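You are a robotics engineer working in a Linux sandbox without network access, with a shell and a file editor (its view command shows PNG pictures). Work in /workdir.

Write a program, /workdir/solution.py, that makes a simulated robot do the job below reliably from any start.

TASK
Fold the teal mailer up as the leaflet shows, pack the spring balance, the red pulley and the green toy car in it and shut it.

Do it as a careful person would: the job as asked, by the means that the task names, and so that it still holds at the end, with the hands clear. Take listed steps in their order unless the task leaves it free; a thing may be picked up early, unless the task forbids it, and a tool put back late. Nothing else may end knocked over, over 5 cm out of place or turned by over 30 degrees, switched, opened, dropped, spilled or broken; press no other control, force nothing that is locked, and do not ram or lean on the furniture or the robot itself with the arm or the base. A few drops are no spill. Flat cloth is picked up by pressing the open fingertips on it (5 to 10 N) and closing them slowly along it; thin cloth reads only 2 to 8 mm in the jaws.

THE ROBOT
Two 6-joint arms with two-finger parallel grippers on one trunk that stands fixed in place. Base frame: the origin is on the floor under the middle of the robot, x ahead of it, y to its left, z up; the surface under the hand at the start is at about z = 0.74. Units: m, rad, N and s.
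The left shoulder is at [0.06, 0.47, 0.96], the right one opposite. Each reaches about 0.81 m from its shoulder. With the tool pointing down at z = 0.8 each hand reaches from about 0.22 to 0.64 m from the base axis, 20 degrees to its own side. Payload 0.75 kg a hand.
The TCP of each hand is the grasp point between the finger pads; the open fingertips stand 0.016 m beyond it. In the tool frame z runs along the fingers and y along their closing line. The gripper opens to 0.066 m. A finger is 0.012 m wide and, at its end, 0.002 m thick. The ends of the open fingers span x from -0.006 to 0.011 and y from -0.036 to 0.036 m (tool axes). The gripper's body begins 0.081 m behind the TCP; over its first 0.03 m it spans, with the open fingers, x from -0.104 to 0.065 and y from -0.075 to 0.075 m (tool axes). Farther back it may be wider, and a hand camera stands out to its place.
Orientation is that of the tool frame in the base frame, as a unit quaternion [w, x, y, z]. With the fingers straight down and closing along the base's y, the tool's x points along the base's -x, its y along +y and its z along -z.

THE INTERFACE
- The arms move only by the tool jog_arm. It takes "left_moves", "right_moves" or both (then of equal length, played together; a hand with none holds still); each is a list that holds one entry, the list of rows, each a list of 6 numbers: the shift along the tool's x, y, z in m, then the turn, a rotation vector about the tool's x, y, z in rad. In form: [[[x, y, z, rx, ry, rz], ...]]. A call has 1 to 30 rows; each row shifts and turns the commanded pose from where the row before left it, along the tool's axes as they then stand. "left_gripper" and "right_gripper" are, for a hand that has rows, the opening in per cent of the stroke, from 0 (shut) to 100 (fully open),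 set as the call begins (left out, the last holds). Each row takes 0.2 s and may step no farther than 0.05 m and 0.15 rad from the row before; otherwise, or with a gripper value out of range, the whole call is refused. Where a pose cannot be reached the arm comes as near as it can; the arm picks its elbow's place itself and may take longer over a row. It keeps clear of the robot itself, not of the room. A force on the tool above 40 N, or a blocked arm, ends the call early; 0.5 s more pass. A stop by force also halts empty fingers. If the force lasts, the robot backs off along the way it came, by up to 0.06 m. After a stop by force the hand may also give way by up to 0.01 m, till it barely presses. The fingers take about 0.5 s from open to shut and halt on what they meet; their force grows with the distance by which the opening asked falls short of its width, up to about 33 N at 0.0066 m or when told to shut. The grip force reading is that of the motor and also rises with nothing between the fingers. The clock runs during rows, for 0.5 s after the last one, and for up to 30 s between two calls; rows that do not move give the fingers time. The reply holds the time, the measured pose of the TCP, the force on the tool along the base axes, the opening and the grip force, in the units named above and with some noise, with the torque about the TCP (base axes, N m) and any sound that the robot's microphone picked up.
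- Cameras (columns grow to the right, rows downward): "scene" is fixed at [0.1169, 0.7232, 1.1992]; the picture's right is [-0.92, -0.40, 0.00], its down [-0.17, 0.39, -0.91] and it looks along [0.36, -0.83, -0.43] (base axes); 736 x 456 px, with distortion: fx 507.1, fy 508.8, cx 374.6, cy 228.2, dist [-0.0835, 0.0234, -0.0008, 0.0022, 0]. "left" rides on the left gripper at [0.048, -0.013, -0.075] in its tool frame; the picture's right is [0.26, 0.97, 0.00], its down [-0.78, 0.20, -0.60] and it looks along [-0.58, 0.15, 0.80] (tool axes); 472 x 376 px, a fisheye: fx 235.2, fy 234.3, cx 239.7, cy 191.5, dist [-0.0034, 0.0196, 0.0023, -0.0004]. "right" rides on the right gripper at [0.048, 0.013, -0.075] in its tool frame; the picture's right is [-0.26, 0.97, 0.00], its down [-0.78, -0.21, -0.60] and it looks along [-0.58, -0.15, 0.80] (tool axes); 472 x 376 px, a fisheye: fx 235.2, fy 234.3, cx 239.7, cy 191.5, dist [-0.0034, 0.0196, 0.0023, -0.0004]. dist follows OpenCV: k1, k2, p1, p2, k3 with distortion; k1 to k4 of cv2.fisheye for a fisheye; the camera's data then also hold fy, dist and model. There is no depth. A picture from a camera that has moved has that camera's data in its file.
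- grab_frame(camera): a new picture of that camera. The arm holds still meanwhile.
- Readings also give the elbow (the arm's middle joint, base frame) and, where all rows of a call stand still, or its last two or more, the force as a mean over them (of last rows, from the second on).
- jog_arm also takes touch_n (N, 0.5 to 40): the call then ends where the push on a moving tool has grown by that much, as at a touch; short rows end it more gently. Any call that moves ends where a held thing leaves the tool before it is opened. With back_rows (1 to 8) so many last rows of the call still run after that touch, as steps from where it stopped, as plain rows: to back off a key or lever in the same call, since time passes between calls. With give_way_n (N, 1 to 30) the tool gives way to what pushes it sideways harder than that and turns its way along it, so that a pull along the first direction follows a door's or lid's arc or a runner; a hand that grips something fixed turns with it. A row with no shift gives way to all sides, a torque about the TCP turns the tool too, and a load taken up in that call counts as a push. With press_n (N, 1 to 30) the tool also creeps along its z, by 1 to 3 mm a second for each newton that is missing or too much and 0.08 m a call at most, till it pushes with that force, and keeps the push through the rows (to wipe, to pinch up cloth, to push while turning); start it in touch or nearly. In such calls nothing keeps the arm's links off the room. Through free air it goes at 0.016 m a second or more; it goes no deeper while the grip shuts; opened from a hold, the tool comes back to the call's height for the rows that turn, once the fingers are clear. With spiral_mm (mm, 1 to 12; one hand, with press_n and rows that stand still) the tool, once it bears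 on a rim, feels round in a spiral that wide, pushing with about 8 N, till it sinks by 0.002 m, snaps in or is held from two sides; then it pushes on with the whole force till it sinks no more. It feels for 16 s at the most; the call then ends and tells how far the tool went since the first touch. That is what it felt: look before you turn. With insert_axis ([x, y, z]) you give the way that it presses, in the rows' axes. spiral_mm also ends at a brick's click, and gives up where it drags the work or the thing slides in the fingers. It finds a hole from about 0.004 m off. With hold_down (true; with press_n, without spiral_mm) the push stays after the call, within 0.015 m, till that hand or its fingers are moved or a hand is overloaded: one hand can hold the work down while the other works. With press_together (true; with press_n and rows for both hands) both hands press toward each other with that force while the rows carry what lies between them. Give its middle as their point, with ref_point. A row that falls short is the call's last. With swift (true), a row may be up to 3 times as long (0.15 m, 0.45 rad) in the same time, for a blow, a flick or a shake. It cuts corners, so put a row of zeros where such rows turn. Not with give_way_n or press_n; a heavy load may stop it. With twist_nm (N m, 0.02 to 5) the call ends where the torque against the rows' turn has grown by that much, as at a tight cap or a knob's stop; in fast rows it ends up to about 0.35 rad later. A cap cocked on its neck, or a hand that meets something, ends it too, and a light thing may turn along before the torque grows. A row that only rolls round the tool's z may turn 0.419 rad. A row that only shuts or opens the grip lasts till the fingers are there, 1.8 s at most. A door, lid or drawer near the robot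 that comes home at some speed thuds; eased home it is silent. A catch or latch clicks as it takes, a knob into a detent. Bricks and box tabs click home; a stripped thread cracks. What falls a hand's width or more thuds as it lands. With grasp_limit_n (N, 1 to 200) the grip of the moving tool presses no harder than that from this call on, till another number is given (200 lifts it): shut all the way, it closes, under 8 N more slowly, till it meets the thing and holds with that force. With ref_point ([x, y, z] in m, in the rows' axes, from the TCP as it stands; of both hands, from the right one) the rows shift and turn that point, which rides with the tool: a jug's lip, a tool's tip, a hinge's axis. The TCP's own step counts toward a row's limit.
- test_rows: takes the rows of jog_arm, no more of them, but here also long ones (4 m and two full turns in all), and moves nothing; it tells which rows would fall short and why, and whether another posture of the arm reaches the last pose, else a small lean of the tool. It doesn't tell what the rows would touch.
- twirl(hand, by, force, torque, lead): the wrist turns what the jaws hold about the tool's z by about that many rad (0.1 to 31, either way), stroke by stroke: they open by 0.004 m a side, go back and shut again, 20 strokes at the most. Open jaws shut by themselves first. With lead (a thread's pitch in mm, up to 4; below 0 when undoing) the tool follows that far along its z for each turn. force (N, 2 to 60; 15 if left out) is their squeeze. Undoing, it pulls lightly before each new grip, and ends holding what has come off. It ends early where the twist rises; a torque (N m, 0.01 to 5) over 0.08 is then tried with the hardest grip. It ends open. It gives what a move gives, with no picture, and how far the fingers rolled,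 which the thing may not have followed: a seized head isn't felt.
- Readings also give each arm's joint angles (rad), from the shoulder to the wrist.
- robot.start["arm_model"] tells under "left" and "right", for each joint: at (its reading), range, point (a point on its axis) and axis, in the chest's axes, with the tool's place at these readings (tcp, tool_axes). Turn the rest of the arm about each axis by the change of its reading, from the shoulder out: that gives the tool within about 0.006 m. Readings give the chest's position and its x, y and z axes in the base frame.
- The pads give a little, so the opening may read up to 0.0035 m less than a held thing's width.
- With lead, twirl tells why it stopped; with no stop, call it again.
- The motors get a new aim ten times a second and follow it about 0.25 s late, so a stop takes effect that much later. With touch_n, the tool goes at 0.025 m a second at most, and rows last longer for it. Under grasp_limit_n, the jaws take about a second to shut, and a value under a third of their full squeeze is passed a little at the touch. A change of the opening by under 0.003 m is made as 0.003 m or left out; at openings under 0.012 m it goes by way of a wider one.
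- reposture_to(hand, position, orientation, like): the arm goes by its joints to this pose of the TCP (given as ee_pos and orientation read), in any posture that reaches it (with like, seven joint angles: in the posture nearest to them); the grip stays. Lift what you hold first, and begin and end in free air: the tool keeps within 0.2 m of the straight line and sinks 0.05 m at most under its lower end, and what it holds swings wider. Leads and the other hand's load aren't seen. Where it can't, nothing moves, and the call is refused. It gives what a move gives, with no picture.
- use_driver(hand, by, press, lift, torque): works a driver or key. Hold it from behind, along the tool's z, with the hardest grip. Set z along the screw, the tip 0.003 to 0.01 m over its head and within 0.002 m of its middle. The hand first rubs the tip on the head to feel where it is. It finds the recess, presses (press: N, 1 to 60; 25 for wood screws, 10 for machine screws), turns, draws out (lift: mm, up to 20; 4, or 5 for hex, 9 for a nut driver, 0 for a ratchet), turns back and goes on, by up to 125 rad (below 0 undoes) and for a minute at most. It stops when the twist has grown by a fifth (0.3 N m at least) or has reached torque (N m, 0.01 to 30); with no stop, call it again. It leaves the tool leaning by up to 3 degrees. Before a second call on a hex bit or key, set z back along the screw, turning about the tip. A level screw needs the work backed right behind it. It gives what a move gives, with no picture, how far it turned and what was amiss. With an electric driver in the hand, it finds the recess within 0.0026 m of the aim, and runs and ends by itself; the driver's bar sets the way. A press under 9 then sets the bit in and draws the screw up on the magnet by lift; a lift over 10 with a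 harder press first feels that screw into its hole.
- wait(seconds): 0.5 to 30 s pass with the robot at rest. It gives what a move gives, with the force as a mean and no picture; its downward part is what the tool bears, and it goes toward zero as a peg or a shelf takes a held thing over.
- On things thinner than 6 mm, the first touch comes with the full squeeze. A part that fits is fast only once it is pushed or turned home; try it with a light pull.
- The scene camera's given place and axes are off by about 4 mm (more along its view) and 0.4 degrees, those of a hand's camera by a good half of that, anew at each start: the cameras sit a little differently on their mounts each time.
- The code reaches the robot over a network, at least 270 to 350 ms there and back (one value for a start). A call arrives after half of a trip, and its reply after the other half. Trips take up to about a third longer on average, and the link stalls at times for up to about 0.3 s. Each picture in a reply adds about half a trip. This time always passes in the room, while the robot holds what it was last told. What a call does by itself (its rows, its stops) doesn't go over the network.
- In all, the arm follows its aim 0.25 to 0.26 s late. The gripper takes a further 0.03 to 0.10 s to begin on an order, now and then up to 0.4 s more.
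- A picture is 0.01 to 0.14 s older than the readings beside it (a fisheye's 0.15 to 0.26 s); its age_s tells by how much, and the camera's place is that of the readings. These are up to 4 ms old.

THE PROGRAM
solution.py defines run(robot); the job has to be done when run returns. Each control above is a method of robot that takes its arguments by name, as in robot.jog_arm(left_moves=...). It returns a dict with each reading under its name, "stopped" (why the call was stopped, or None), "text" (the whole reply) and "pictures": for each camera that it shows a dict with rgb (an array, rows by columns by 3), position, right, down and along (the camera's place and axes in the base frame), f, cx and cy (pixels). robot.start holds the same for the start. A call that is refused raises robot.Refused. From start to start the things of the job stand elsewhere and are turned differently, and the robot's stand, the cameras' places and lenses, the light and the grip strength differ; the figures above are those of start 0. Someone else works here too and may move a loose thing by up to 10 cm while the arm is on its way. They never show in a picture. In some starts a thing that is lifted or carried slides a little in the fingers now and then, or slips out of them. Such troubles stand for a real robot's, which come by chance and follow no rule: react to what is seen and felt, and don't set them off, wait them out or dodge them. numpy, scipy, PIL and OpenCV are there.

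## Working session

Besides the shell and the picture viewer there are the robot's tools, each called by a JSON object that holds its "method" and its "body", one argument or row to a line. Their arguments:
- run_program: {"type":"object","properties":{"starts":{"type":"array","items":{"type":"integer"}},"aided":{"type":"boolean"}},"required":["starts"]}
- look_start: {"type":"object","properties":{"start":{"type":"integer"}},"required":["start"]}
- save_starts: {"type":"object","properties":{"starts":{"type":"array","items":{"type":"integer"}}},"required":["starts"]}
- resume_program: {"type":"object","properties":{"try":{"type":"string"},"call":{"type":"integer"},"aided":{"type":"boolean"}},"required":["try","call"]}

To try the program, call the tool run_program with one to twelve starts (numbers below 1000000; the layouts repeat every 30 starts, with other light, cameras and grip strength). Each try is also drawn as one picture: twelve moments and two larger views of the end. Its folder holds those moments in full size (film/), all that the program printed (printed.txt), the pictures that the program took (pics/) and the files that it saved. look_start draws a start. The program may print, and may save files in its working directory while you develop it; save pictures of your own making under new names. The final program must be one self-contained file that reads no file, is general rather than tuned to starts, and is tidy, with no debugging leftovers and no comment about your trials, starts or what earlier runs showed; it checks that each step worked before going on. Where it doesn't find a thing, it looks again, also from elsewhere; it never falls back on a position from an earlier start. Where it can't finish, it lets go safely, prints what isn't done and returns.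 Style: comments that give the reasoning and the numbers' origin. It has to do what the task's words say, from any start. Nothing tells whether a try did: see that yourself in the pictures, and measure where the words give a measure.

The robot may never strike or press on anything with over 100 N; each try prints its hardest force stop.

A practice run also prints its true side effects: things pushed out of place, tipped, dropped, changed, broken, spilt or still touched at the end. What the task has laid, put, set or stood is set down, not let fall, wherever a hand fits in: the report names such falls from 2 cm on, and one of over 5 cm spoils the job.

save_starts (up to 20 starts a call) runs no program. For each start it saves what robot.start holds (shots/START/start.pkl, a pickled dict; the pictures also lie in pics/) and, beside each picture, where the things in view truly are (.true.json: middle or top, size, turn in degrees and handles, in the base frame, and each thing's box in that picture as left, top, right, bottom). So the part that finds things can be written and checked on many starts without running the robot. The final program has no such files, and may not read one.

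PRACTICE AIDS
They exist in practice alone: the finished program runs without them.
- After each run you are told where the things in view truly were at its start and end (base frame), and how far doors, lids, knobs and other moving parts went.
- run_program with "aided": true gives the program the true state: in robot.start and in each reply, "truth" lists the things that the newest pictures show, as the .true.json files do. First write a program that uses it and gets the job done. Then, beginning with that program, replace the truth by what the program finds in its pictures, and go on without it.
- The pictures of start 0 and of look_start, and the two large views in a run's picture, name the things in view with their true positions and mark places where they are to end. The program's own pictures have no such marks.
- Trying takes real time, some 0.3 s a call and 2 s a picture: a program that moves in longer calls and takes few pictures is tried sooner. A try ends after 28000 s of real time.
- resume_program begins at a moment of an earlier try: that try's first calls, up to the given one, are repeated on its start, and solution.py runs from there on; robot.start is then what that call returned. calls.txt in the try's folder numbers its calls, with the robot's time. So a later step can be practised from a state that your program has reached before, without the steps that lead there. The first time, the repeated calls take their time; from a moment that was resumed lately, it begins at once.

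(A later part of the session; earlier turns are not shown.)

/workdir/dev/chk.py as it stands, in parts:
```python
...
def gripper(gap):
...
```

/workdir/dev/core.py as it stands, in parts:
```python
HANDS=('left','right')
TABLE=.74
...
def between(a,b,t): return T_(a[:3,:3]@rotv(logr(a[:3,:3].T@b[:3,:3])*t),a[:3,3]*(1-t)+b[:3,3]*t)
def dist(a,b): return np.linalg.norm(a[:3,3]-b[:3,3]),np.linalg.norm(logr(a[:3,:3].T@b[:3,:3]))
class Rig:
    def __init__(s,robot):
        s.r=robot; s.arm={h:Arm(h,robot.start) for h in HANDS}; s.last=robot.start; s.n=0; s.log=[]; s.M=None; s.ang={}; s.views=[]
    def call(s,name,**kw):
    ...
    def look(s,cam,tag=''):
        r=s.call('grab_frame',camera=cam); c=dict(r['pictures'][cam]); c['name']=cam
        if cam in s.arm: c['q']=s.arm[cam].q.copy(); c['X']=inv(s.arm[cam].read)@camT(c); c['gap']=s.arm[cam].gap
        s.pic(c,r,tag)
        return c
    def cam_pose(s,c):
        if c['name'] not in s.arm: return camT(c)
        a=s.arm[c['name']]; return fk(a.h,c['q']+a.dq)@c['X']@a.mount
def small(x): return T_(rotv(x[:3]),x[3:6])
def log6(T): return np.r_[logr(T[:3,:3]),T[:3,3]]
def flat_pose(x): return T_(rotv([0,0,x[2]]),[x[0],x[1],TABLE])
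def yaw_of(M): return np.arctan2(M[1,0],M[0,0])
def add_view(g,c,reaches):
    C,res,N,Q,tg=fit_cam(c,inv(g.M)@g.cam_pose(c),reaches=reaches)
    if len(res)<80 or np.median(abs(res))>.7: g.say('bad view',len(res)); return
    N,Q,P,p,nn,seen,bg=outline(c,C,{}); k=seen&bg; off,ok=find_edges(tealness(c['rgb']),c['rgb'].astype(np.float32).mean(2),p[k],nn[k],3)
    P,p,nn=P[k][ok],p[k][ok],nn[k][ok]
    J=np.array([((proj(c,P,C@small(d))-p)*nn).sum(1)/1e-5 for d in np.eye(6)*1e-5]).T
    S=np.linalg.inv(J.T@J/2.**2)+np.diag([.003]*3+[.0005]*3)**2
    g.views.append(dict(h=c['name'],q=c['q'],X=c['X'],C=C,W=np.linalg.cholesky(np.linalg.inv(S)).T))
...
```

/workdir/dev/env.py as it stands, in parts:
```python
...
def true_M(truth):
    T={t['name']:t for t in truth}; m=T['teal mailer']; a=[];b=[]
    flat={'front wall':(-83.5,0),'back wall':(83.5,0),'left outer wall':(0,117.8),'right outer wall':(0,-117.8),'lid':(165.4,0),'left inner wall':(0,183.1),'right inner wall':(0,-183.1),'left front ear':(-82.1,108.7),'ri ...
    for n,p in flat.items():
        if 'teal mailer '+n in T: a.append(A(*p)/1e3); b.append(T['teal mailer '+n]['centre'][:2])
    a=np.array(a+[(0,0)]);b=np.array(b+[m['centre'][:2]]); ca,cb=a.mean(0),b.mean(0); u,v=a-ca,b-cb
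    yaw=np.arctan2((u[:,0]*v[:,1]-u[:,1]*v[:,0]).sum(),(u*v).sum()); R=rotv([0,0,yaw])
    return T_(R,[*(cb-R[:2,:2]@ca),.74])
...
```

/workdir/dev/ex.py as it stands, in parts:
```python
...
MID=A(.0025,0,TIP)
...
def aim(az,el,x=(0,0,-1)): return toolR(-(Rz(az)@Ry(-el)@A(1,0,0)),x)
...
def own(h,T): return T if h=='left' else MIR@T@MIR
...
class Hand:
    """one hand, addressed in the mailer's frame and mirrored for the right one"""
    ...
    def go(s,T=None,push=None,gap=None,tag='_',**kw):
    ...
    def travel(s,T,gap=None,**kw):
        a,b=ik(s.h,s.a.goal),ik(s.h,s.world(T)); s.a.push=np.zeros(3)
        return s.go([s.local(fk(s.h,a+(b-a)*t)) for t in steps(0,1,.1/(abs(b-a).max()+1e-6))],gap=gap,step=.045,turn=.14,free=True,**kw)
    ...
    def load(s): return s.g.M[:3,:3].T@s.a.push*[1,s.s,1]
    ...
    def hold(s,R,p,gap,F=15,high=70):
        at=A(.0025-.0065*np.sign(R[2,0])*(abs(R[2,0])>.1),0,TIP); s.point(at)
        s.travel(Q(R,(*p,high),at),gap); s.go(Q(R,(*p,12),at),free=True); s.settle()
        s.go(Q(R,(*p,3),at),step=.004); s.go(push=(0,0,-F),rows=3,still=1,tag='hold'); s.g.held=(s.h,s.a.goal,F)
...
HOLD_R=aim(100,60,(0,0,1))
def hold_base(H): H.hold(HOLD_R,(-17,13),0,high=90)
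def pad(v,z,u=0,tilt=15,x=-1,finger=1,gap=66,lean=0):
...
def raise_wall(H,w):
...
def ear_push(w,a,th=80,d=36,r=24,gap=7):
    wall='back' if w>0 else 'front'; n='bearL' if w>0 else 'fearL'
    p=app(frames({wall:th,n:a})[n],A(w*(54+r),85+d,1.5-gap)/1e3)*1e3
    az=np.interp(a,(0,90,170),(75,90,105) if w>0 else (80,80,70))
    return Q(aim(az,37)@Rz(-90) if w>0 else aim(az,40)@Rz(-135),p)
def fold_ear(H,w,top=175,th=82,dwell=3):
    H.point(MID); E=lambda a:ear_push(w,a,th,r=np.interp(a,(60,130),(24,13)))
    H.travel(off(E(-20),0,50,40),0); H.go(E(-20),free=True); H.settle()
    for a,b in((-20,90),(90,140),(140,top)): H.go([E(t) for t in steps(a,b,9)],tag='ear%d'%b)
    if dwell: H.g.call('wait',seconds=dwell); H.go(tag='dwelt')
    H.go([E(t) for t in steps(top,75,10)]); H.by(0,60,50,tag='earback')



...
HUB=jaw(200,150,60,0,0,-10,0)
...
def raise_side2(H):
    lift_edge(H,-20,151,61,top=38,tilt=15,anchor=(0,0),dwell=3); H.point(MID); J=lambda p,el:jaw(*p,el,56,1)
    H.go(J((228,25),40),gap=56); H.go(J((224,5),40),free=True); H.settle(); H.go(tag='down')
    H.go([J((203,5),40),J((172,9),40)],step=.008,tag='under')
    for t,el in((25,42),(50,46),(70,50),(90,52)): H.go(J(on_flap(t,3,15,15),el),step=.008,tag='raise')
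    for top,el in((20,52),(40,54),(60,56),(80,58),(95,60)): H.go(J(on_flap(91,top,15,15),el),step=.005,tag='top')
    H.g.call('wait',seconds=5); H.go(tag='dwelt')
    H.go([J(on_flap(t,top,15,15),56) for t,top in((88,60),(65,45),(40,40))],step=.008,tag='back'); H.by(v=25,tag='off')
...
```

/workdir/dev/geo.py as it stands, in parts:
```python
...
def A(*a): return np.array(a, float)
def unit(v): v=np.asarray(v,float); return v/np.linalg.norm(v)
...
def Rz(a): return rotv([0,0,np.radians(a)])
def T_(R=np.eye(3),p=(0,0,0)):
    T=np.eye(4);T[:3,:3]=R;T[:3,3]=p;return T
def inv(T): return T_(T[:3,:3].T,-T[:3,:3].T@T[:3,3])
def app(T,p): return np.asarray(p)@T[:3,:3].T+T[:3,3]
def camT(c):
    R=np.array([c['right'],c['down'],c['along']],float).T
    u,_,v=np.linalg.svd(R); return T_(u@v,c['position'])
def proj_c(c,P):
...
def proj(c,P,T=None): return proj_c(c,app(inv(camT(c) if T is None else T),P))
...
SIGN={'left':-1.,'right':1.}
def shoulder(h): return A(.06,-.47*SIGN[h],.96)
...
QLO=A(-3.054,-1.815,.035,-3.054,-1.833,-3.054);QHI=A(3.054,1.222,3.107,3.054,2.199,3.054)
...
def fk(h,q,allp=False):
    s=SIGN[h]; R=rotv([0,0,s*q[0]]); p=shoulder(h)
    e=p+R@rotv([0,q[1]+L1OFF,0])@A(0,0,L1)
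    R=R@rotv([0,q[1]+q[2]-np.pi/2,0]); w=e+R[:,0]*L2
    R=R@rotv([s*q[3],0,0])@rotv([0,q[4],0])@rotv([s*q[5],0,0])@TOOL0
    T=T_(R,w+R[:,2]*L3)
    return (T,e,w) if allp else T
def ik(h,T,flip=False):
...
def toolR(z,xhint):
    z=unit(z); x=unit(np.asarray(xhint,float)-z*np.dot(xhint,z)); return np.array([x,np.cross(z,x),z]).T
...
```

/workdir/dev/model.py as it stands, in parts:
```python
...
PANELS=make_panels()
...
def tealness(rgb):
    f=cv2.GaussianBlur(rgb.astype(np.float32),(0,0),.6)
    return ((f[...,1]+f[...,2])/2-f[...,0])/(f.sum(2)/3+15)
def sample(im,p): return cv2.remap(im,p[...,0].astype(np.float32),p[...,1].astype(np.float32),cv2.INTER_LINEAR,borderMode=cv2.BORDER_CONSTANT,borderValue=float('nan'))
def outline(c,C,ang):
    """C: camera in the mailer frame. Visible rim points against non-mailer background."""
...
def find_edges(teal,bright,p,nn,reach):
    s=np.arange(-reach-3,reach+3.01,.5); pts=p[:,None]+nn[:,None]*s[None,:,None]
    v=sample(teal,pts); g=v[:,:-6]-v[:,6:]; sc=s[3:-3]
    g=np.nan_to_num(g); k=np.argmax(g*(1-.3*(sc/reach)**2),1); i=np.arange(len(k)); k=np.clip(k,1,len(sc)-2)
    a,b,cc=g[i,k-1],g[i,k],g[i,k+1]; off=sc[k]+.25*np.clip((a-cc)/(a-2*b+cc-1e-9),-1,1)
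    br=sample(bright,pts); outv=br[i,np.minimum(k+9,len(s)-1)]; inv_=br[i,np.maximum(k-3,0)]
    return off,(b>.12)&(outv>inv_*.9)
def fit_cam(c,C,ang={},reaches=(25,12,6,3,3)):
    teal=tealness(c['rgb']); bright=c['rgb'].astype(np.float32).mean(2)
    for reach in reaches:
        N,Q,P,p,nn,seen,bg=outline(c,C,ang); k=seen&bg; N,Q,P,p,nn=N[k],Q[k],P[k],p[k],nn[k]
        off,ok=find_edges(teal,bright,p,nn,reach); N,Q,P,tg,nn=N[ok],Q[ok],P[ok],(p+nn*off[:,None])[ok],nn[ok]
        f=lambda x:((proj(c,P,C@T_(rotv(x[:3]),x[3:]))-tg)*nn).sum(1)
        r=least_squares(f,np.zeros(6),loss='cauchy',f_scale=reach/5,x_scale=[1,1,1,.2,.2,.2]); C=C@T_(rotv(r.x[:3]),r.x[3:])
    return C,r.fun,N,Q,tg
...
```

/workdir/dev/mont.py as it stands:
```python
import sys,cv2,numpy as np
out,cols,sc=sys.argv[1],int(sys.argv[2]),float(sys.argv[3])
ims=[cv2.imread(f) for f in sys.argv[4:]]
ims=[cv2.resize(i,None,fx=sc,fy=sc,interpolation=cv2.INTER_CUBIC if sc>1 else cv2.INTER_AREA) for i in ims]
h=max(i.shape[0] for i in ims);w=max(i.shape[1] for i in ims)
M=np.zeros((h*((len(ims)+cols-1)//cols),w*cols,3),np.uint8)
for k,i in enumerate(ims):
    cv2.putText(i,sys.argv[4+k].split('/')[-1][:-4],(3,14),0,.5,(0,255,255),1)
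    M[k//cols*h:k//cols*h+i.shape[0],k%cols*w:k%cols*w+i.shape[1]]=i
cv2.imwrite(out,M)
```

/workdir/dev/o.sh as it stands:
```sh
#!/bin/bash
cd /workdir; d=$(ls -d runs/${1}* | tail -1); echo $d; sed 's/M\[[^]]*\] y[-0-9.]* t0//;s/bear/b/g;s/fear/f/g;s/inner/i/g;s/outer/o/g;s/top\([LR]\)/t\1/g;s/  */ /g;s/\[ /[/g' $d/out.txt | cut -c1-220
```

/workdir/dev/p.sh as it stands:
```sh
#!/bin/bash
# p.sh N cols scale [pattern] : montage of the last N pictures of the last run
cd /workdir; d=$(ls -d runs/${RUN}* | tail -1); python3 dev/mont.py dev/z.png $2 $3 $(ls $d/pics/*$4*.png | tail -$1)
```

{"method": "resume_program", "body": {
  "try": "runs/052_start23",
  "call": 482,
  "aided": true
}}

```text
start 23: the program ran to its end; ended at 1317 s after 108 calls; force stops 0; side effects: none; picture: runs/054_start23/film.png
truly, at the start (base frame, m): teal mailer middle [0.343, 0.072, 0.741], turned -95.0 degrees; spring balance middle [0.44, -0.339, 0.77], turned 4.0 degrees; teal mailer inside top [0.347, 0.071, 0.743], turned -95.0 degrees; red pulley middle [0.433, -0.269, 0.77], turned 4.0 degrees; green toy car middle [0.442, -0.409, 0.774], turned 4.0 degrees; green car rear left wheel middle [0.419, -0.4, 0.768], turned to 0.0 degrees (shut 0.0, open 360.0); goods board middle [0.437, -0.339, 0.754], turned 4.0 degrees; green car front left wheel middle [0.465, -0.397, 0.768], turned to 0.0 degrees (shut 0.0, open 360.0); teal mailer back wall middle [0.426, 0.064, 0.741], turned to -0.0 degrees (shut 90.0, open 0.0); teal mailer right outer wall middle [0.332, -0.046, 0.741], turned to -0.0 degrees (shut 90.0, open 0.0); teal mailer right back ear middle [0.415, -0.044, 0.741], turned to 0.0 degrees (shut 90.0, open 0.0); teal mailer front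 wall middle [0.26, 0.079, 0.741], turned to 0.0 degrees (shut 90.0, open 0.0); teal mailer right wall top middle [0.329, -0.079, 0.741], turned to 0.0 degrees (shut 90.0, open 0.0); teal mailer right front ear middle [0.251, -0.029, 0.741], turned to -0.0 degrees (shut 90.0, open 0.0); teal mailer right inner wall middle [0.326, -0.111, 0.741], turned to 0.0 degrees (shut 90.0, open 0.0); teal mailer lid middle [0.508, 0.056, 0.741], turned to -0.0 degrees (shut 90.0, open 0.0)
truly, at the end (base frame, m): teal mailer middle [0.343, 0.074, 0.741], turned -98.0 degrees; spring balance middle [0.331, 0.075, 0.751], turned 81.0 degrees; teal mailer inside top [0.347, 0.073, 0.743], turned -98.0 degrees; green toy car middle [0.37, 0.104, 0.755], turned 76.0 degrees; teal mailer lid middle [0.343, 0.074, 0.798], turned to 91.5 degrees (shut 90.0, open 0.0); teal mailer right wall top middle [0.331, -0.01, 0.8], turned to 92.3 degrees (shut 90.0, open 0.0); teal mailer left wall top middle [0.355, 0.158, 0.801], turned to 86.7 degrees (shut 90.0, open 0.0); teal mailer front wall middle [0.289, 0.082, 0.771], turned to 89.4 degrees (shut 90.0, open 0.0); teal mailer tuck flap middle [0.292, 0.081, 0.77], turned to 88.1 degrees (shut 90.0, open 0.0); teal mailer right outer wall middle [0.331, -0.014, 0.771], turned to 89.5 degrees (shut 90.0, open 0.0); teal mailer left lid wing middle [0.354, 0.149, 0.777], turned to 93.0 degrees (shut 90.0, open 0.0); teal mailer right lid wing middle [0.333, -0.001, 0.777], turned to 92.3 degrees (shut 90.0, open 0.0); teal mailer right front ear middle [0.301, -0.006, 0.77], turned to 89.5 degrees (shut 90.0, open 0.0); teal mailer right inner wall middle [0.332, -0.007, 0.771], turned to 87.0 degrees (shut 90.0, open 0.0); teal mailer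 right back ear middle [0.361, -0.014, 0.769], turned to 89.5 degrees (shut 90.0, open 0.0); teal mailer left inner wall middle [0.354, 0.155, 0.772], turned to 92.6 degrees (shut 90.0, open 0.0)
truly, parts that move: green car rear left wheel turns from 0 (shut) to 360 (open) degrees: 0 at the start, 0 to 48.1 on the way, 48.1 at the end; green car front left wheel turns from 0 (shut) to 360 (open) degrees: 0 at the start, 0 to 0 on the way, 0 at the end; teal mailer back wall turns from 90 (shut) to 0 (open) degrees: -0 at the start, -0 to 91.3 on the way, 91.1 at the end; teal mailer right outer wall turns from 90 (shut) to 0 (open) degrees: -0 at the start, -0 to 90.2 on the way, 89.5 at the end; teal mailer right back ear turns from 90 (shut) to 0 (open) degrees: 0 at the start, 0 to 89.7 on the way, 89.5 at the end; teal mailer front wall turns from 90 (shut) to 0 (open) degrees: 0 at the start, 0 to 89.6 on the way, 89.4 at the end; teal mailer right wall top turns from 90 (shut) to 0 (open) degrees: 0 at the start, 0 to 92.4 on the way, 92.3 at the end; teal mailer right front ear turns from 90 (shut) to 0 (open) degrees: -0 at the start, -0 to 89.7 on the way, 89.5 at the end
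```

```bash
cd /workdir; dev/o.sh | sed 's/ \(back\|front\|[ifbot][LR]\|wing.\):[0-9]*//g' | cut -c1-120; dev/p.sh 3 3 1.1 right
```

```text
runs/054_start23
488 at r at[148.6 -464.4 25.6] e[-3.3 3.3 -2.4] F[0 1 2] g56.0 lid:-28 tuck:42
489 grip r at[149.7 -465.4 27. ] e[-2.1 2.3 -1. ] F[-1 -1 0] g29.8 lid:-28 tuck:42
491 lifted r at[149.4 -465.5 91.3] e[-2.5 2.2 -1.7] F[0 0 -4] g29.8 lid:-28 tuck:42
493 over r at[-10.7 16. 95.4] e[-3.3 2. 4.5] F[-1 -8 -1] g29.8 lid:-28
497 down r at[21.4 15.9 17. ] e[1.4 1.9 1.3] F[-2 -6 2] g29.8 lid:-28
498 open r at[18.5 15.3 22. ] e[-1.5 1.3 6.3] F[1 7 -3] g37.8 lid:-28
499 up r at[-9.1 16. 103.8] e[-1.7 2. 12.8] F[0 3 -2] g37.8 lid:-28 tuck:42
500 pic right in lid:-28
501 green toy car [24.6 40.5 15. ] 76.0 0
502 pic scene moved 0.1 0.0 -0.0deg
507 at r at[152.6 -324.6 25.1] e[-1.1 -0.7 -2.9] F[0 1 3] g45.8 lid:-28 tuck:42
508 grip r at[153.6 -319.9 27.9] e[-0.1 4. -0.1] F[1 1 -3] g23.4 lid:-28 tuck:42
510 lifted r at[155.5 -321.7 94.6] e[1.9 2.1 1.6] F[1 1 -3] g23.4 lid:-28 tuck:42
512 over r at[-2.5 -22.3 93.3] e[0.9 0.7 4.1] F[0 -8 0] g23.4 lid:-28
516 down r at[26.6 -22.8 14.4] e[2.7 0.2 0.4] F[-2 -8 1] g23.4 lid:-28
517 open r at[24.2 -21.9 14.2] e[0.2 1.1 0.2] F[0 -3 0] g28.3 lid:-28
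518 up r at[-3. -23. 93.2] e[0.4 0. 3.9] F[0 2 -3] g28.3 lid:-28
519 pic right in lid:-28
520 red pulley [21.6 -39.7 11. ] 82.0 0
521 pic scene moved -0.1 -0.0 0.0deg lid:-28
526 at r at[152.8 -394.2 26.3] e[-1. 1.5 -1.7] F[1 0 2] g46.2 lid:-28 tuck:42
527 grip r at[152.6 -395.5 27.8] e[-1.2 0.3 -0.2] F[2 1 0] g19.0 lid:-28 tuck:42
529 lifted r at[153.6 -393.1 94.1] e[-0.2 2.6 1.1] F[1 0 -3] g19.0 lid:-28 tuck:42
531 over r at[-10.2 -2.8 94.5] e[0.8 -2.8 3.5] F[-3 -9 -1] g19.0 lid:-28
534 down r at[-13.2 -2.8 9.1] e[-2.2 -2.8 -1.9] F[-3 -8 6] g19.0 lid:-28
535 open r at[-8. -0.2 9.8] e[3. -0.2 -1.2] F[-3 -8 2] g28.0 lid:-28
536 up r at[-7. -0.6 99.8] e[4. -0.6 8.8] F[0 1 -3] g28.0 lid:-28
537 pic right in lid:-28
538 spring balance [-11. -0.9 11. ] 81.0 0
539 pic scene moved 0.1 0.0 -0.0deg
542 == state packed
548 hold r at[-6.4 -84.9 63.1] e[-1.4 -0.9 0.1] F[1 3 14] g0.0 lid:-28
551 lid0 l at[64.9 -21.4 154.7] e[0.4 -1.4 5.2] F[7 -4 1] g0.0 tuck:52
552 lid30 l at[15.5 -21. 144. ] e[0.7 -1. 4.6] F[7 -5 -1] g0.0 lid:26 tuck:52
553 lid50 l at[-8. -20.4 127.3] e[1.8 -0.4 6. ] F[6 -3 0] g0.0 lid:44 tuck:52
554 back l at[66.5 -17.9 150.4] e[2. 2.1 0.9] F[-5 3 0] g0.0 lid:14 tuck:52
555 off l at[81.5 0.9 214.6] e[2. 0.9 5.1] F[1 0 -4] g0.0 lid:14 tuck:52
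556 pic scene moved -0.1 -0.5 0.4deg lid:14 tuck:52
561 fork75 l at[18.1 -3.9 164.9] e[-0.9 1.1 -1.8] F[0 0 5] g39.2 lid:15 tuck:79
562 fork95 l at[17.9 -4.3 156. ] e[-1.8 0.7 -0.2] F[-1 0 6] g39.4 lid:16 tuck:94
563 fork107 l at[18.6 -4.1 151.1] e[-1.5 0.9 0.9] F[-1 0 6] g35.5 lid:17 tuck:106
564 fork117 l at[18.3 -4.3 146. ] e[-1.8 0.7 0.5] F[-2 0 7] g30.1 lid:18 tuck:117
565 in23 l at[4.8 -4.9 140. ] e[-2.2 0.1 2.8] F[3 -3 3] g29.8 lid:27 tuck:114
566 in32 l at[-6. -5.7 128.4] e[-1.7 -0.7 1.4] F[3 -3 1] g30.4 lid:34 tuck:115
567 in42 l at[-15.4 -6.1 117.8] e[-2.1 -1.1 2.7] F[3 -5 1] g30.7 lid:43 tuck:114
568 in52 l at[-23. -6.6 102.8] e[-3. -1.6 0.9] F[-3 1 6] g34.9 lid:52 tuck:112
569 in58 l at[-26.6 -7.2 94.1] e[-3.9 -2.2 0.9] F[-2 0 7] g34.9 lid:59 tuck:111
570 in64 l at[-29.2 -7.3 84.4] e[-4.7 -2.3 0. ] F[-2 0 6] g36.5 lid:66 tuck:110
571 in70 l at[-29.1 -6.4 73.8] e[-4.1 -1.4 -1.7] F[-2 2 3] g39.0 lid:73 tuck:110
572 open l at[-37.8 2.4 79.9] e[3.8 2.4 0.6] F[-1 2 2] g56.5 lid:70 tuck:103
580 lid78 l at[-41. 1.7 78.2] e[3.1 1.7 1.3] F[-2 4 3] g56.3 lid:76 tuck:101
581 lid84 l at[-42.4 1.8 74. ] e[2.8 1.8 0.5] F[-2 4 3] g56.2 lid:83 tuck:96
582 lid90 l at[-42.5 2. 69. ] e[2.9 2. 1.2] F[-3 4 4] g56.2 lid:88 tuck:91
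590 pic scene moved 0.0 0.1 -0.4deg lid:92 tuck:88
```

View /workdir/dev/z.png

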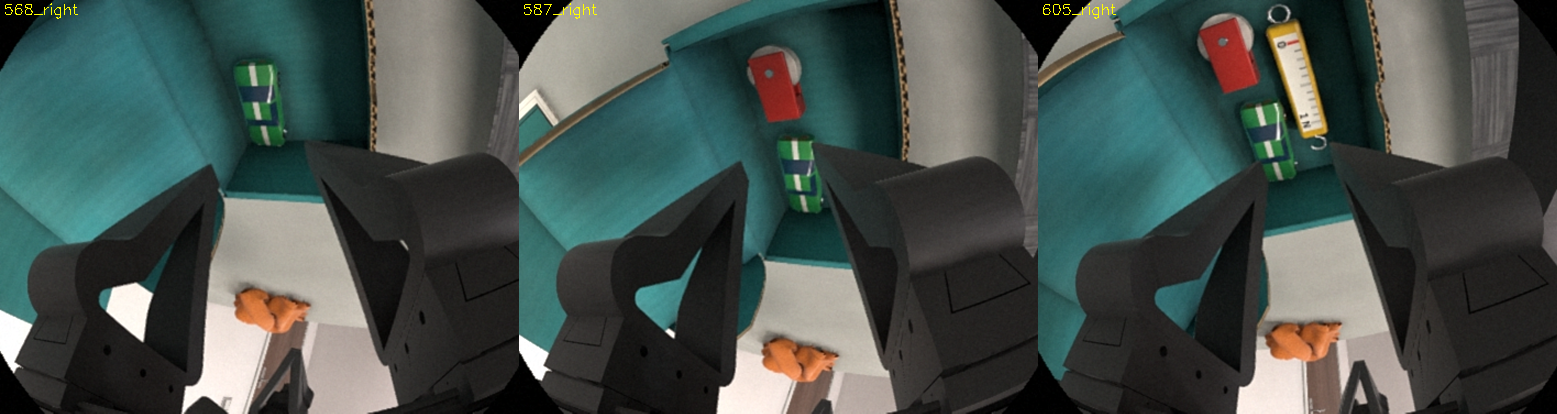

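```bash
cd /workdir
python3 - <<'E'
import cv2,numpy as np
ims=[]
for s in range(30):
    i=cv2.resize(cv2.imread('/workdir/shots/%d/pics/000_left.png'%s),None,fx=.55,fy=.55,interpolation=cv2.INTER_AREA); cv2.putText(i,str(s),(3,14),0,.5,(0,255,255),1); ims.append(i)
cv2.imwrite('/workdir/dev/z.png',np.vstack([np.hstack(ims[k:k+6]) for k in range(0,30,6)]))
E
```

```text
(no output)
```

View /workdir/dev/z.png

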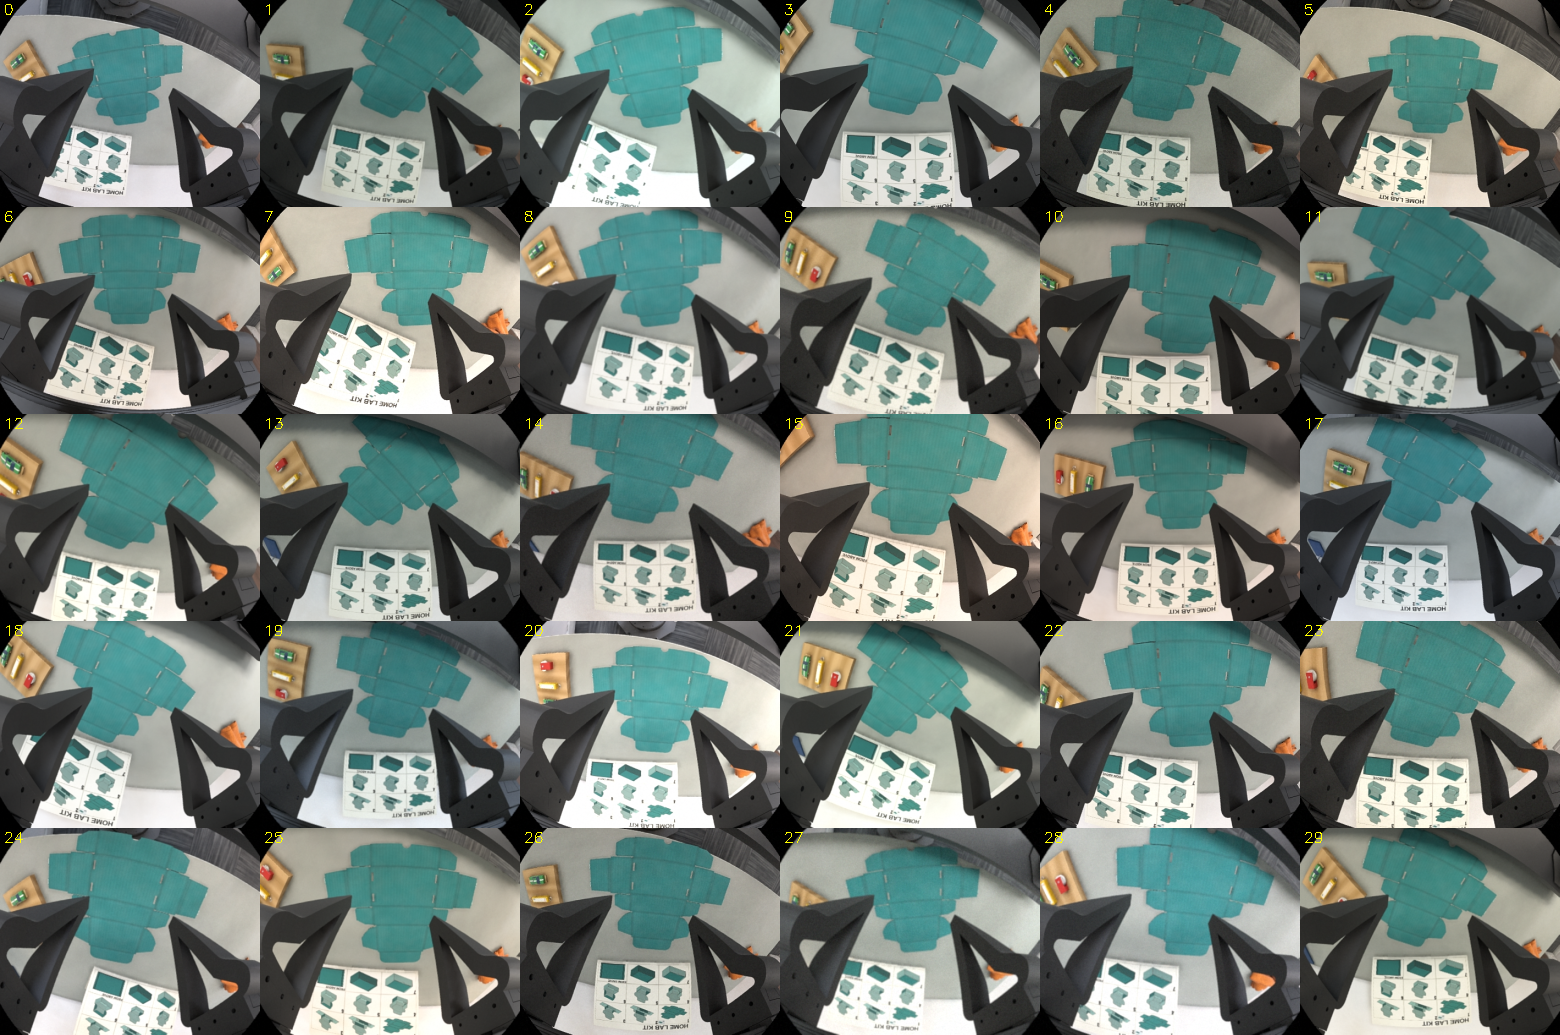

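```bash
cd /workdir; cp dev/ex.py dev/ex_old.py; python3 - <<'E'
s=open('dev/ex.py').read()
import re
def drop(name):
    global s
    m=re.search(r'^def %s\(.*?(?=^\S)'%name,s,flags=re.S|re.M); s=s[:m.start()]+s[m.end():]
for n in 'probe scoop_path bend raise_side crease_top roll_side side_wall astride flatten_tuck lid_push close_lid lid_grip close_lid2'.split(): drop(n)
s=s.replace("""    H.go(J((228,25),40),gap=56); H.go(J((224,5),40),free=True); H.settle(); H.go(tag='down')
    H.go([J((203,5),40),J((172,9),40)],step=.008,tag='under')
    for t,el in((25,42),(50,46),(70,50),(90,52))""","""    H.go(J((220,28),58),gap=56); H.go(J((217,5),58),free=True); H.settle(); H.go(tag='down')
    H.go([J((202,5),54),J((172,9),50)],step=.008,tag='under')
    for t,el in((25,48),(50,48),(70,50),(90,52))""")
s=re.sub(r'\n\n+','\n',s)
s=s.replace("def hold_base(H): H.hold(HOLD_R,(-17,13),0,high=90)","""def hold_base(H,v=13): H.hold(HOLD_R,(-17,v),0,high=90)
def hold_flap(H): H.hold(aim(90,60,(0,0,-1)),(0,160),0)""")
open('dev/ex.py','w').write(s)
E
cat > dev/dry.py <<'E'
exec(open('/workdir/dev/chk.py').read())
exec(open('/workdir/dev/ex.py').read())
class FArm:
    def __init__(s,h): s.h=h; s.push=np.zeros(3); s.at=MID; s.gap=.005; s.force=np.zeros(3); s.grip=66
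    def true(s): return s.goal
class Dry:
    def __init__(s,M):
        s.M=T_(Rz(M[2]),(M[0],M[1],.74)); s.arm={h:FArm(h) for h in HANDS}; s.path=[]; s.held=None
        for h in HANDS: s.arm[h].goal=s.M@own(h,HUB)
    def move(s,left=None,right=None,tag='',**kw):
        for h,Ts in(('left',left),('right',right)):
            if Ts is None: continue
            a=s.arm[h]; a.grip=kw.get(h+'_gripper',a.grip/.66)*.66
            for T in(Ts if isinstance(Ts,list) else[Ts]):
                k=int(max(dist(a.goal,T)[0]/.015,dist(a.goal,T)[1]/.15))+1
                s.path+=[(h,inv(s.M)@between(a.goal,T,j/k),a.grip,tag) for j in range(1,k+1)]; a.goal=T
        return True
    def settle(s,*a): pass
    def call(s,*a,**k): pass
def dry(f,h,M=(.345,.07,0)):
    g=Dry(M); f(Hand(g,h)); return g.path
def low(path,z=48):
    P=np.vstack([app(T,np.vstack(list(gripper(gap).values()))) for h,T,gap,tag in path])*1e3; return P[P[:,2]<z]
def reach(f,h,M):
    try: p=dry(f,h,M)
    except TypeError: return 'unreach'
    W=T_(Rz(M[2]),(M[0],M[1],.74)); qs=[ik(h,W@T) for _,T,_,_ in p]
    if any(q is None for q in qs): return 'unreach@'+[x[3] for x,q in zip(p,qs) if q is None][0]
    qs=np.array(qs); mg=np.minimum(qs-QLO,QHI-qs); i,j=np.unravel_index(mg.argmin(),mg.shape)
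    return 'elb%.2f q4 %.2f mg%.2f(j%d %s)'%(qs[:,2].min(),qs[:,4].min(),mg.min(),j,p[i][3])
E
cat > dev/a.py <<'E'
exec(open('/workdir/dev/dry.py').read())
F=dict(flap=hold_flap,base=lambda H:hold_base(H,55),earB=lambda H:fold_ear(H,1,150,84),earF=lambda H:fold_ear(H,-1,150,84),walls=right_walls,raise_=raise_side2,roll=roll_side2,ridge=press_ridge)
for n,f in F.items():
    p=dry(f,'right'); o=n
    for z in(26,46):
        P=low(p,z); P=P[P[:,1]<-150]
        if len(P): o+=' | z<%d u %.0f..%.0f v %.0f'%(z,P[:,0].min(),P[:,0].max(),P[:,1].min())
    print(o); print('    ',[reach(f,'right',(.345,y,0)) for y in(.07,.12,.17,.22)])
F=dict(wallB=lambda H:raise_wall(H,1),wallF=lambda H:raise_wall(H,-1),earB=F['earB'],earF=F['earF'],base=hold_base)
for n,f in F.items(): print(n,[reach(f,'left',(.345,y,0)) for y in(.07,.12,.17,.22)])
E
python3 dev/a.py; python3 - <<'E'
import pickle,json,numpy as np
print({tuple(np.round(pickle.load(open('/workdir/shots/%d/start.pkl'%s,'rb'))['chest position'],3)) for s in range(30)})
print({json.load(open('/workdir/shots/%d/pics/000_scene.true.json'%s))['things'][0]['foot_top_z'][0] for s in range(30)})
E
```

```text
flap | z<26 u -14..14 v -182 | z<46 u -25..25 v -206
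     ['elb1.89 q4 0.45 mg0.62(j1 _)', 'elb1.72 q4 0.46 mg0.55(j1 _)', 'elb1.53 q4 0.50 mg0.46(j1 _)', 'elb1.29 q4 0.58 mg0.34(j1 _)']
base
     ['elb1.61 q4 0.36 mg0.49(j1 _)', 'elb1.38 q4 0.44 mg0.39(j1 _)', 'elb1.09 q4 0.57 mg0.25(j1 _)', 'elb0.64 q4 0.78 mg0.04(j1 _)']
earB | z<26 u -15..132 v -249 | z<46 u -16..136 v -271
     ['elb1.47 q4 0.49 mg0.34(j1 _)', 'elb1.31 q4 0.40 mg0.27(j1 _)', 'elb1.09 q4 0.33 mg0.17(j1 _)', 'elb0.78 q4 0.30 mg0.02(j1 _)']
earF | z<26 u -37..72 v -204 | z<46 u -117..96 v -282
     ['elb1.66 q4 0.67 mg0.43(j1 ear150)', 'elb1.47 q4 0.61 mg0.34(j1 ear150)', 'elb1.23 q4 0.56 mg0.23(j1 dwelt)', 'elb0.91 q4 0.52 mg0.08(j1 ear150)']
walls
     ['elb1.39 q4 0.54 mg0.55(j1 _)', 'elb1.20 q4 0.64 mg0.45(j1 _)', 'elb0.94 q4 0.64 mg0.32(j1 _)', 'elb0.48 q4 0.67 mg0.07(j1 front up)']
raise_ | z<26 u -35..6 v -249 | z<46 u -42..14 v -273
     ['elb1.60 q4 0.30 mg0.62(j1 top)', 'elb1.36 q4 0.26 mg0.49(j1 top)', 'elb1.06 q4 0.26 mg0.34(j1 top)', 'elb0.57 q4 0.31 mg0.09(j1 top)']
roll
     ['elb1.37 q4 0.31 mg0.45(j1 level)', 'elb1.06 q4 0.33 mg0.29(j1 level)', 'elb0.54 q4 0.37 mg0.04(j1 level)', 'unreach@roll']
ridge
     ['elb1.26 q4 0.74 mg0.50(j1 near)', 'elb0.92 q4 0.75 mg0.33(j1 near)', 'unreach', 'unreach']
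wallB ['elb1.69 q4 0.67 mg0.51(j1 deep)', 'elb1.81 q4 0.64 mg0.53(j1 deep)', 'elb1.90 q4 0.63 mg0.55(j1 deep)', 'elb1.96 q4 0.63 mg0.55(j1 deep)']
wallF ['elb2.19 q4 0.36 mg0.51(j2 _)', 'elb2.29 q4 0.33 mg0.46(j2 _)', 'elb2.31 q4 0.33 mg0.44(j2 _)', 'elb2.30 q4 0.34 mg0.47(j2 _)']
earB ['elb1.76 q4 0.71 mg0.47(j1 _)', 'elb1.82 q4 0.78 mg0.49(j1 _)', 'elb1.84 q4 0.84 mg0.50(j1 _)', 'elb1.82 q4 0.88 mg0.49(j1 _)']
earF ['elb2.06 q4 0.83 mg0.58(j1 ear150)', 'elb2.15 q4 0.87 mg0.59(j2 _)', 'elb2.21 q4 0.90 mg0.59(j2 _)', 'elb2.25 q4 0.93 mg0.61(j2 _)']
base ['elb1.97 q4 0.29 mg0.66(j1 _)', 'elb2.12 q4 0.31 mg0.72(j1 _)', 'elb2.24 q4 0.35 mg0.77(j1 _)', 'elb2.28 q4 0.40 mg0.74(j2 _)']
{(np.float64(0.0), np.float64(0.0), np.float64(0.96))}
{0.74}
```

```bash
cd /workdir; python3 - <<'E'
s=open('dev/core.py').read()
s=s[:s.index('def add_view(')]
s=s.replace("s.M=None; s.ang={}; s.views=[]","s.M=None; s.ang={}; s.views=[]; s.epochs=[]; s.scene=np.eye(4); s.held=None")
s=s.replace("""        r=s.call('grab_frame',camera=cam); c=dict(r['pictures'][cam]); c['name']=cam
        if cam in s.arm: c['q']=s.arm[cam].q.copy(); c['X']=inv(s.arm[cam].read)@camT(c); c['gap']=s.arm[cam].gap
        s.pic(c,r,tag)
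        return c
""","""        r=s.call('grab_frame',camera=cam); c=s.picture(r,cam); s.pic(c,r,tag)
        return c
    def picture(s,r,cam):
        c=dict(r['pictures'][cam]); c['name']=cam
        if cam in s.arm: c['q']=s.arm[cam].q.copy(); c['X']=inv(s.arm[cam].read)@camT(c); c['gap']=s.arm[cam].gap
        return c
""")
s=s.replace("if c['name'] not in s.arm: return camT(c)","if c['name'] not in s.arm: return camT(c)@s.scene")
open('dev/core.py','w').write(s)
s=open('dev/ex.py').read()
s=s.replace("return Q(aim(az,37)@Rz(-90) if w>0 else aim(az,40)@Rz(-135),p)","up=np.interp(a,(-20,45),(6,0))\n    return Q(aim(az,37+up)@Rz(-90) if w>0 else aim(az,40+up)@Rz(-135),p)")
s=s.replace("r=np.interp(a,(60,130),(24,13))","r=np.interp(a,(20,70,130),(33,25,13))")
s=s.replace("H.travel(off(E(-20),0,50,40),0)","H.travel(off(E(-20),0,40,45),0)")
open('dev/ex.py','w').write(s)
E
cat > dev/find.py <<'E'
TEAL=.38
def top_view(c,C,im,z,lo,size,res):
    """im seen from above on the plane z; rows run along x, columns along y"""
    x,y=np.meshgrid(lo[0]+res*np.arange(size[0]),lo[1]+res*np.arange(size[1]),indexing='ij')
    P=app(inv(C),np.stack([x.ravel(),y.ravel(),np.full(x.size,z)],1)); p=proj_c(c,P); p[P[:,2]<.01]=-9
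    return sample(im,p.reshape(*size,2))
def match_blank(c,C,res=.005):
    lo=A(-.1,-.6); v=top_view(c,C,tealness(c['rgb']),TABLE,lo,(220,280),res); v=np.where(np.isnan(v),0,np.where(v>TEAL,1,-.3)).astype(np.float32); best=(0,None)
    for yaw in range(-180,180,5):
        k=np.zeros((125,125),np.uint8)
        for *_,poly in PANELS.values(): cv2.fillPoly(k,[np.round((np.array(poly)@Rz(yaw)[:2,:2].T/1e3/res+62)[:,::-1]*16).astype(np.int32)],1,shift=4)
        r=cv2.filter2D(v,-1,(2.*k-cv2.dilate(k,np.ones((7,7)))).astype(np.float32),borderType=cv2.BORDER_CONSTANT)/k.sum(); i=np.unravel_index(r.argmax(),r.shape)
        if r[i]>best[0]: best=(r[i],T_(Rz(yaw),(*(lo+res*A(*i)),TABLE)))
    return best
def blank_view(c,C,reaches):
    """the camera's pose over the flat blank and its weight, or None"""
    try: C=fit_cam(c,C,reaches=reaches)[0]
    except ValueError: return None
    N,Q,P,p,nn,seen,bg=outline(c,C,{}); k=seen&bg
    if k.sum()<80: return None
    off,ok=find_edges(tealness(c['rgb']),c['rgb'].astype(np.float32).mean(2),p[k],nn[k],3); ok&=abs(off)<1
    if ok.sum()<max(70,.3*k.sum()) or np.median(abs(off[ok]))>.38: return None
    P,p,nn=P[k][ok],p[k][ok],nn[k][ok]
    J=np.array([((proj(c,P,C@small(d))-p)*nn).sum(1)/1e-5 for d in np.eye(6)*1e-5]).T
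    S=np.linalg.inv(J.T@J/2.**2+np.eye(6))+np.diag([.003]*3+[.0005]*3)**2
    return dict(h=c['name'],q=c.get('q'),X=c.get('X',camT(c)),C=C,W=np.linalg.cholesky(np.linalg.inv(S)).T,n=(ok.sum(),k.sum(),np.median(abs(off[ok]))))
def add_view(g,c):
    C=g.cam_pose(c); v=blank_view(c,inv(g.M)@C,(12,8,5,3,3)) if g.M is not None else None
    if v is None:
        score,M=match_blank(c,C)
        v=blank_view(c,inv(M)@C,(20,12,6,3,3)) if score>.15 else None
    if v is None: return False
    if g.M is None:
        M=C@inv(v['C']); g.M=flat_pose((*M[:2,3],yaw_of(M))); g.epochs.append(g.M)
    g.views.append(dict(v,epoch=len(g.epochs)-1)); calibrate(g); return True
SIGMA=np.r_[np.tile(A(.02,.02,.025,.04,.04,.03,.004,.004,.004,.002,.002,.002),2),.005,.005,.005,.004,.004,.008]
def calibrate(g):
    def res(x):
        o=[x[:30]/SIGMA]; Ms=[flat_pose(m) for m in x[30:].reshape(-1,3)]
        for v in g.views:
            y=x[:12] if v['h']=='left' else x[12:24]
            C=v['X']@small(x[24:30]) if v['h']=='scene' else fk(v['h'],v['q']+y[:6])@v['X']@small(y[6:])
            o.append(v['W']@log6(inv(Ms[v['epoch']]@v['C'])@C))
        return np.concatenate(o)
    x=np.concatenate([np.r_[a.dq,log6(a.mount)] for a in g.arm.values()]+[log6(g.scene)]+[(*M[:2,3],yaw_of(M)) for M in g.epochs])
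    r=least_squares(res,x,loss='soft_l1',f_scale=2.,x_scale=.01,max_nfev=25); x=r.x
    for a,y in zip(g.arm.values(),(x[:12],x[12:24])): a.dq=y[:6]; a.mount=small(y[6:]); a.goal=a.true()
    g.scene=small(x[24:30]); g.epochs=[flat_pose(m) for m in x[30:].reshape(-1,3)]; g.M=g.epochs[-1]
    g.misfit=np.sqrt((r.fun[30:].reshape(-1,6)**2).mean(1))
def survey_pose(g,h,dx,dy,z,lean,roll):
    s=-SIGN[h]; p=A(g.M[0,3]+dx,g.M[1,3]+dy*s,z)
    for _ in range(40):
        T=T_(toolR((lean[0],-s*lean[1],-1),(-np.cos(roll),-s*np.sin(roll),0)),p); q=ik(h,T)
        if q is not None and q[2]>.55 and q[1]<1.1: break
        p=p+unit((shoulder(h)-p)*[1,1,0])*.01
    return T
FAR=((.02,.06,.98,(0,.3),0),(.04,.02,.9,(-.2,.45),-.6),(.02,0,.86,(-.1,.7),.3))
NEAR=((.05,0,.93,(-.3,.45),0),(.07,.04,.85,(-.3,.15),-1.2),(.04,-.02,.84,(-.1,.8),-.2),(.08,0,.86,(-.3,.7),1.0),(.11,.0,.86,(-.5,.5),0))
def park(g,h): return T_(toolR((0,.3*SIGN[h],-1),(-1,0,0)),(.35,np.clip(g.M[1,3]-SIGN[h]*.27,-.3,.42),.97))
def survey(g,h,poses):
    for p in poses:
        g.move(**{h:survey_pose(g,h,*p)},tag='_survey',free=True,step=.045,turn=.14); add_view(g,g.look(h,'cal'))
def colours(rgb):
    f=cv2.GaussianBlur(rgb.astype(np.float32),(0,0),.6)+6; l=np.log(f); a,b=l[...,0]-l[...,1],l[...,1]-l[...,2]
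    grey=(f.mean(2)>70)&(f.max(2)<250)&(np.hypot(a,b)<.22)
    if grey.sum()>500: a,b=a-np.median(a[grey]),b-np.median(b[grey])
    return a,b,f.mean(2)
E
echo "geo.py model.py core.py find.py ex.py" > dev/parts.txt
cat > dev/b.py <<'E'
exec(open('/workdir/dev/env.py').read())
for s in range(30):
    st=pickle.load(open('/workdir/shots/%d/start.pkl'%s,'rb')); o='%2d'%s
    Mt=true_M(json.load(open('/workdir/shots/%d/pics/000_scene.true.json'%s))['things'])
    class R: start=st
    g=Rig(R); t0=time.time()
    for cam in('left','scene','right'):
        ok=add_view(g,g.picture(st,cam)); o+=' %s %s'%(cam[0],'%d/%d %.2f'%g.views[-1]['n'] if ok else '-')
    print(o,np.round(log6(inv(Mt)@g.M)[[3,4,2]]*1e3),np.round(g.misfit,1),'%.1fs'%(time.time()-t0))
E
python3 dev/b.py
```

```text
 0 l 436/517 0.16 s 486/522 0.25 r 254/361 0.22 [ 3.  2. -3.] [0.5 0.2 0.2] 0.6s
 1 l 376/441 0.24 s 487/517 0.25 r 124/140 0.17 [ 9. -1.  6.] [0.3 0.3 0.3] 0.6s
 2 l 447/523 0.23 s 475/528 0.24 r 182/188 0.16 [4. 3. 4.] [0.1 0.2 0.5] 0.6s
 3 l 357/387 0.25 s 409/517 0.25 r 238/255 0.24 [5. 6. 5.] [0.1 0.4 0.3] 0.6s
 4 l 381/480 0.25 s 388/504 0.19 r 208/214 0.22 [3. 3. 6.] [0.1 0.4 0.4] 0.5s
 5 l 458/518 0.20 s 501/509 0.19 r 175/431 0.17 [ 1. -3. -4.] [0.1 0.2 0.3] 0.6s
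 6 l 504/523 0.25 s 472/516 0.25 r 307/512 0.25 [ 3.  4. -2.] [0.1 0.4 0.2] 0.6s
 7 l 470/521 0.25 s 505/523 0.25 r 180/281 0.24 [ 5.  0. -0.] [0.2 0.5 1. ] 0.6s
 8 l 456/523 0.22 s 476/525 0.21 r 160/170 0.15 [-0.  4.  1.] [0.2 0.2 0.1] 0.6s
 9 l 489/521 0.25 s 473/505 0.22 r 119/220 0.12 [ 1. -3.  4.] [0.2 0.4 0.6] 0.6s
10 l 431/522 0.25 s 394/514 0.20 r 175/184 0.19 [ 5. -1.  5.] [0.1 0.3 0.6] 0.5s
11 l 357/439 0.20 s 492/503 0.17 r 155/285 0.24 [ 0. -5. -3.] [0.2 0.2 0.4] 0.6s
12 l 371/470 0.23 s 412/512 0.25 r 157/207 0.18 [ 1. -3. -6.] [0.2 0.3 0.3] 0.5s
13 l 356/448 0.21 s 341/495 0.21 r 102/190 0.12 [ 2. -1. -1.] [0.3 0.1 0.2] 0.5s
14 l 365/393 0.25 s 434/516 0.24 r 194/203 0.25 [7. 2. 2.] [0.2 0.3 0.2] 0.6s
15 l 396/427 0.30 s 496/521 0.25 r 163/400 0.19 [ 0. -3. -1.] [0.2 0.2 0.6] 0.6s
16 l 421/523 0.25 s 383/531 0.33 r 151/158 0.23 [ 2.  3. -2.] [0.3 0.2 0. ] 0.5s
17 l 434/496 0.23 s 415/518 0.20 r 104/108 0.12 [ 2. -0.  5.] [0.1 0.4 0.4] 0.5s
18 l 405/491 0.23 s 487/503 0.15 r 177/347 0.25 [ 0. -4. -0.] [0.2 0.1 0.1] 0.5s
19 l 501/512 0.25 s 366/518 0.23 r 107/149 0.15 [4. 3. 6.] [0.2 0.6 0.6] 0.5s
20 l 471/519 0.20 s 335/498 0.19 r 112/263 0.13 [ 1. -4. -2.] [0.2 0.2 0.5] 0.5s
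21 l 413/519 0.22 s 476/513 0.25 r 111/182 0.12 [ 4. -3. -3.] [0.3 0.2 0.5] 0.8s
22 l 401/444 0.30 s 483/522 0.25 r 177/228 0.18 [3. 1. 2.] [0.1 0.2 0.3] 0.5s
23 l 380/437 0.25 s 486/513 0.25 r 105/184 0.17 [-2.  8.  1.] [0.2 0.1 0.5] 0.5s
24 l 385/523 0.25 s 491/513 0.18 r 197/251 0.20 [ 0. -6.  0.] [0.3 0.2 0.2] 0.5s
25 l 436/522 0.25 s 473/518 0.23 r 147/243 0.17 [-6. -1. -6.] [0.2 0.2 0.3] 0.6s
26 l 461/522 0.25 s 485/514 0.22 r 259/481 0.25 [ 2.  0. -6.] [0.2 0.3 0.4] 0.5s
27 l 455/519 0.25 s 368/520 0.25 r 137/232 0.25 [ 0.  5. -2.] [0.1 0.1 0.5] 0.5s
28 l 420/478 0.24 s 399/515 0.25 r 95/98 0.14 [ 6. -2. -3.] [0.1 0.4 0.6] 0.5s
29 l 468/506 0.25 s 350/505 0.21 r 183/280 0.18 [1. 1. 3.] [0.1 0.5 0.4] 0.5s
```

```bash
cd /workdir; sed -i 's/np.median(abs(off\[ok\]))>.38/np.median(abs(off[ok]))>.48/' dev/find.py; cat > dev/b.py <<'E'
exec(open('/workdir/dev/env.py').read())
im=np.zeros((700,900,3),np.uint8)+255
ims=[]
for s in range(30):
    st=pickle.load(open('/workdir/shots/%d/start.pkl'%s,'rb'))
    class R: start=st
    g=Rig(R)
    for cam in('left','scene','right'): add_view(g,g.picture(st,cam))
    c=g.picture(st,'right'); C=g.cam_pose(c); a,b,br=colours(c['rgb'])
    v=top_view(c,C,np.dstack([a,b,br]),.762,(.2,-.5),(200,250),.002); rgb=top_view(c,C,c['rgb'].astype(np.float32),.762,(.2,-.5),(200,250),.002)
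    rgb=np.nan_to_num(rgb).astype(np.uint8); ims.append(rgb[::-1,::-1,::-1])
    k=np.isfinite(v[...,0])&(v[...,2]>45); v=v[k]; x=(v[:,0]*250+450).astype(int).clip(0,899); y=(500-v[:,1]*250).astype(int).clip(0,699); im[y,x]=rgb[k][:,::-1]
for t in np.arange(-1.5,2.1,.5):
    cv2.line(im,(int(t*250+450),0),(int(t*250+450),700),(200,200,200)); cv2.putText(im,'%.1f'%t,(int(t*250+450),690),0,.4,(0,0,0))
    cv2.line(im,(0,int(500-t*250)),(900,int(500-t*250)),(200,200,200)); cv2.putText(im,'%.1f'%t,(0,int(500-t*250)),0,.4,(0,0,0))
m=np.vstack([np.hstack(ims[k:k+5]) for k in range(0,30,5)]); m=cv2.resize(m,(729,700),interpolation=cv2.INTER_AREA)
cv2.imwrite('/workdir/dev/z.png',np.hstack([im,m]))
E
python3 dev/b.py
```

```text
(no output)
```

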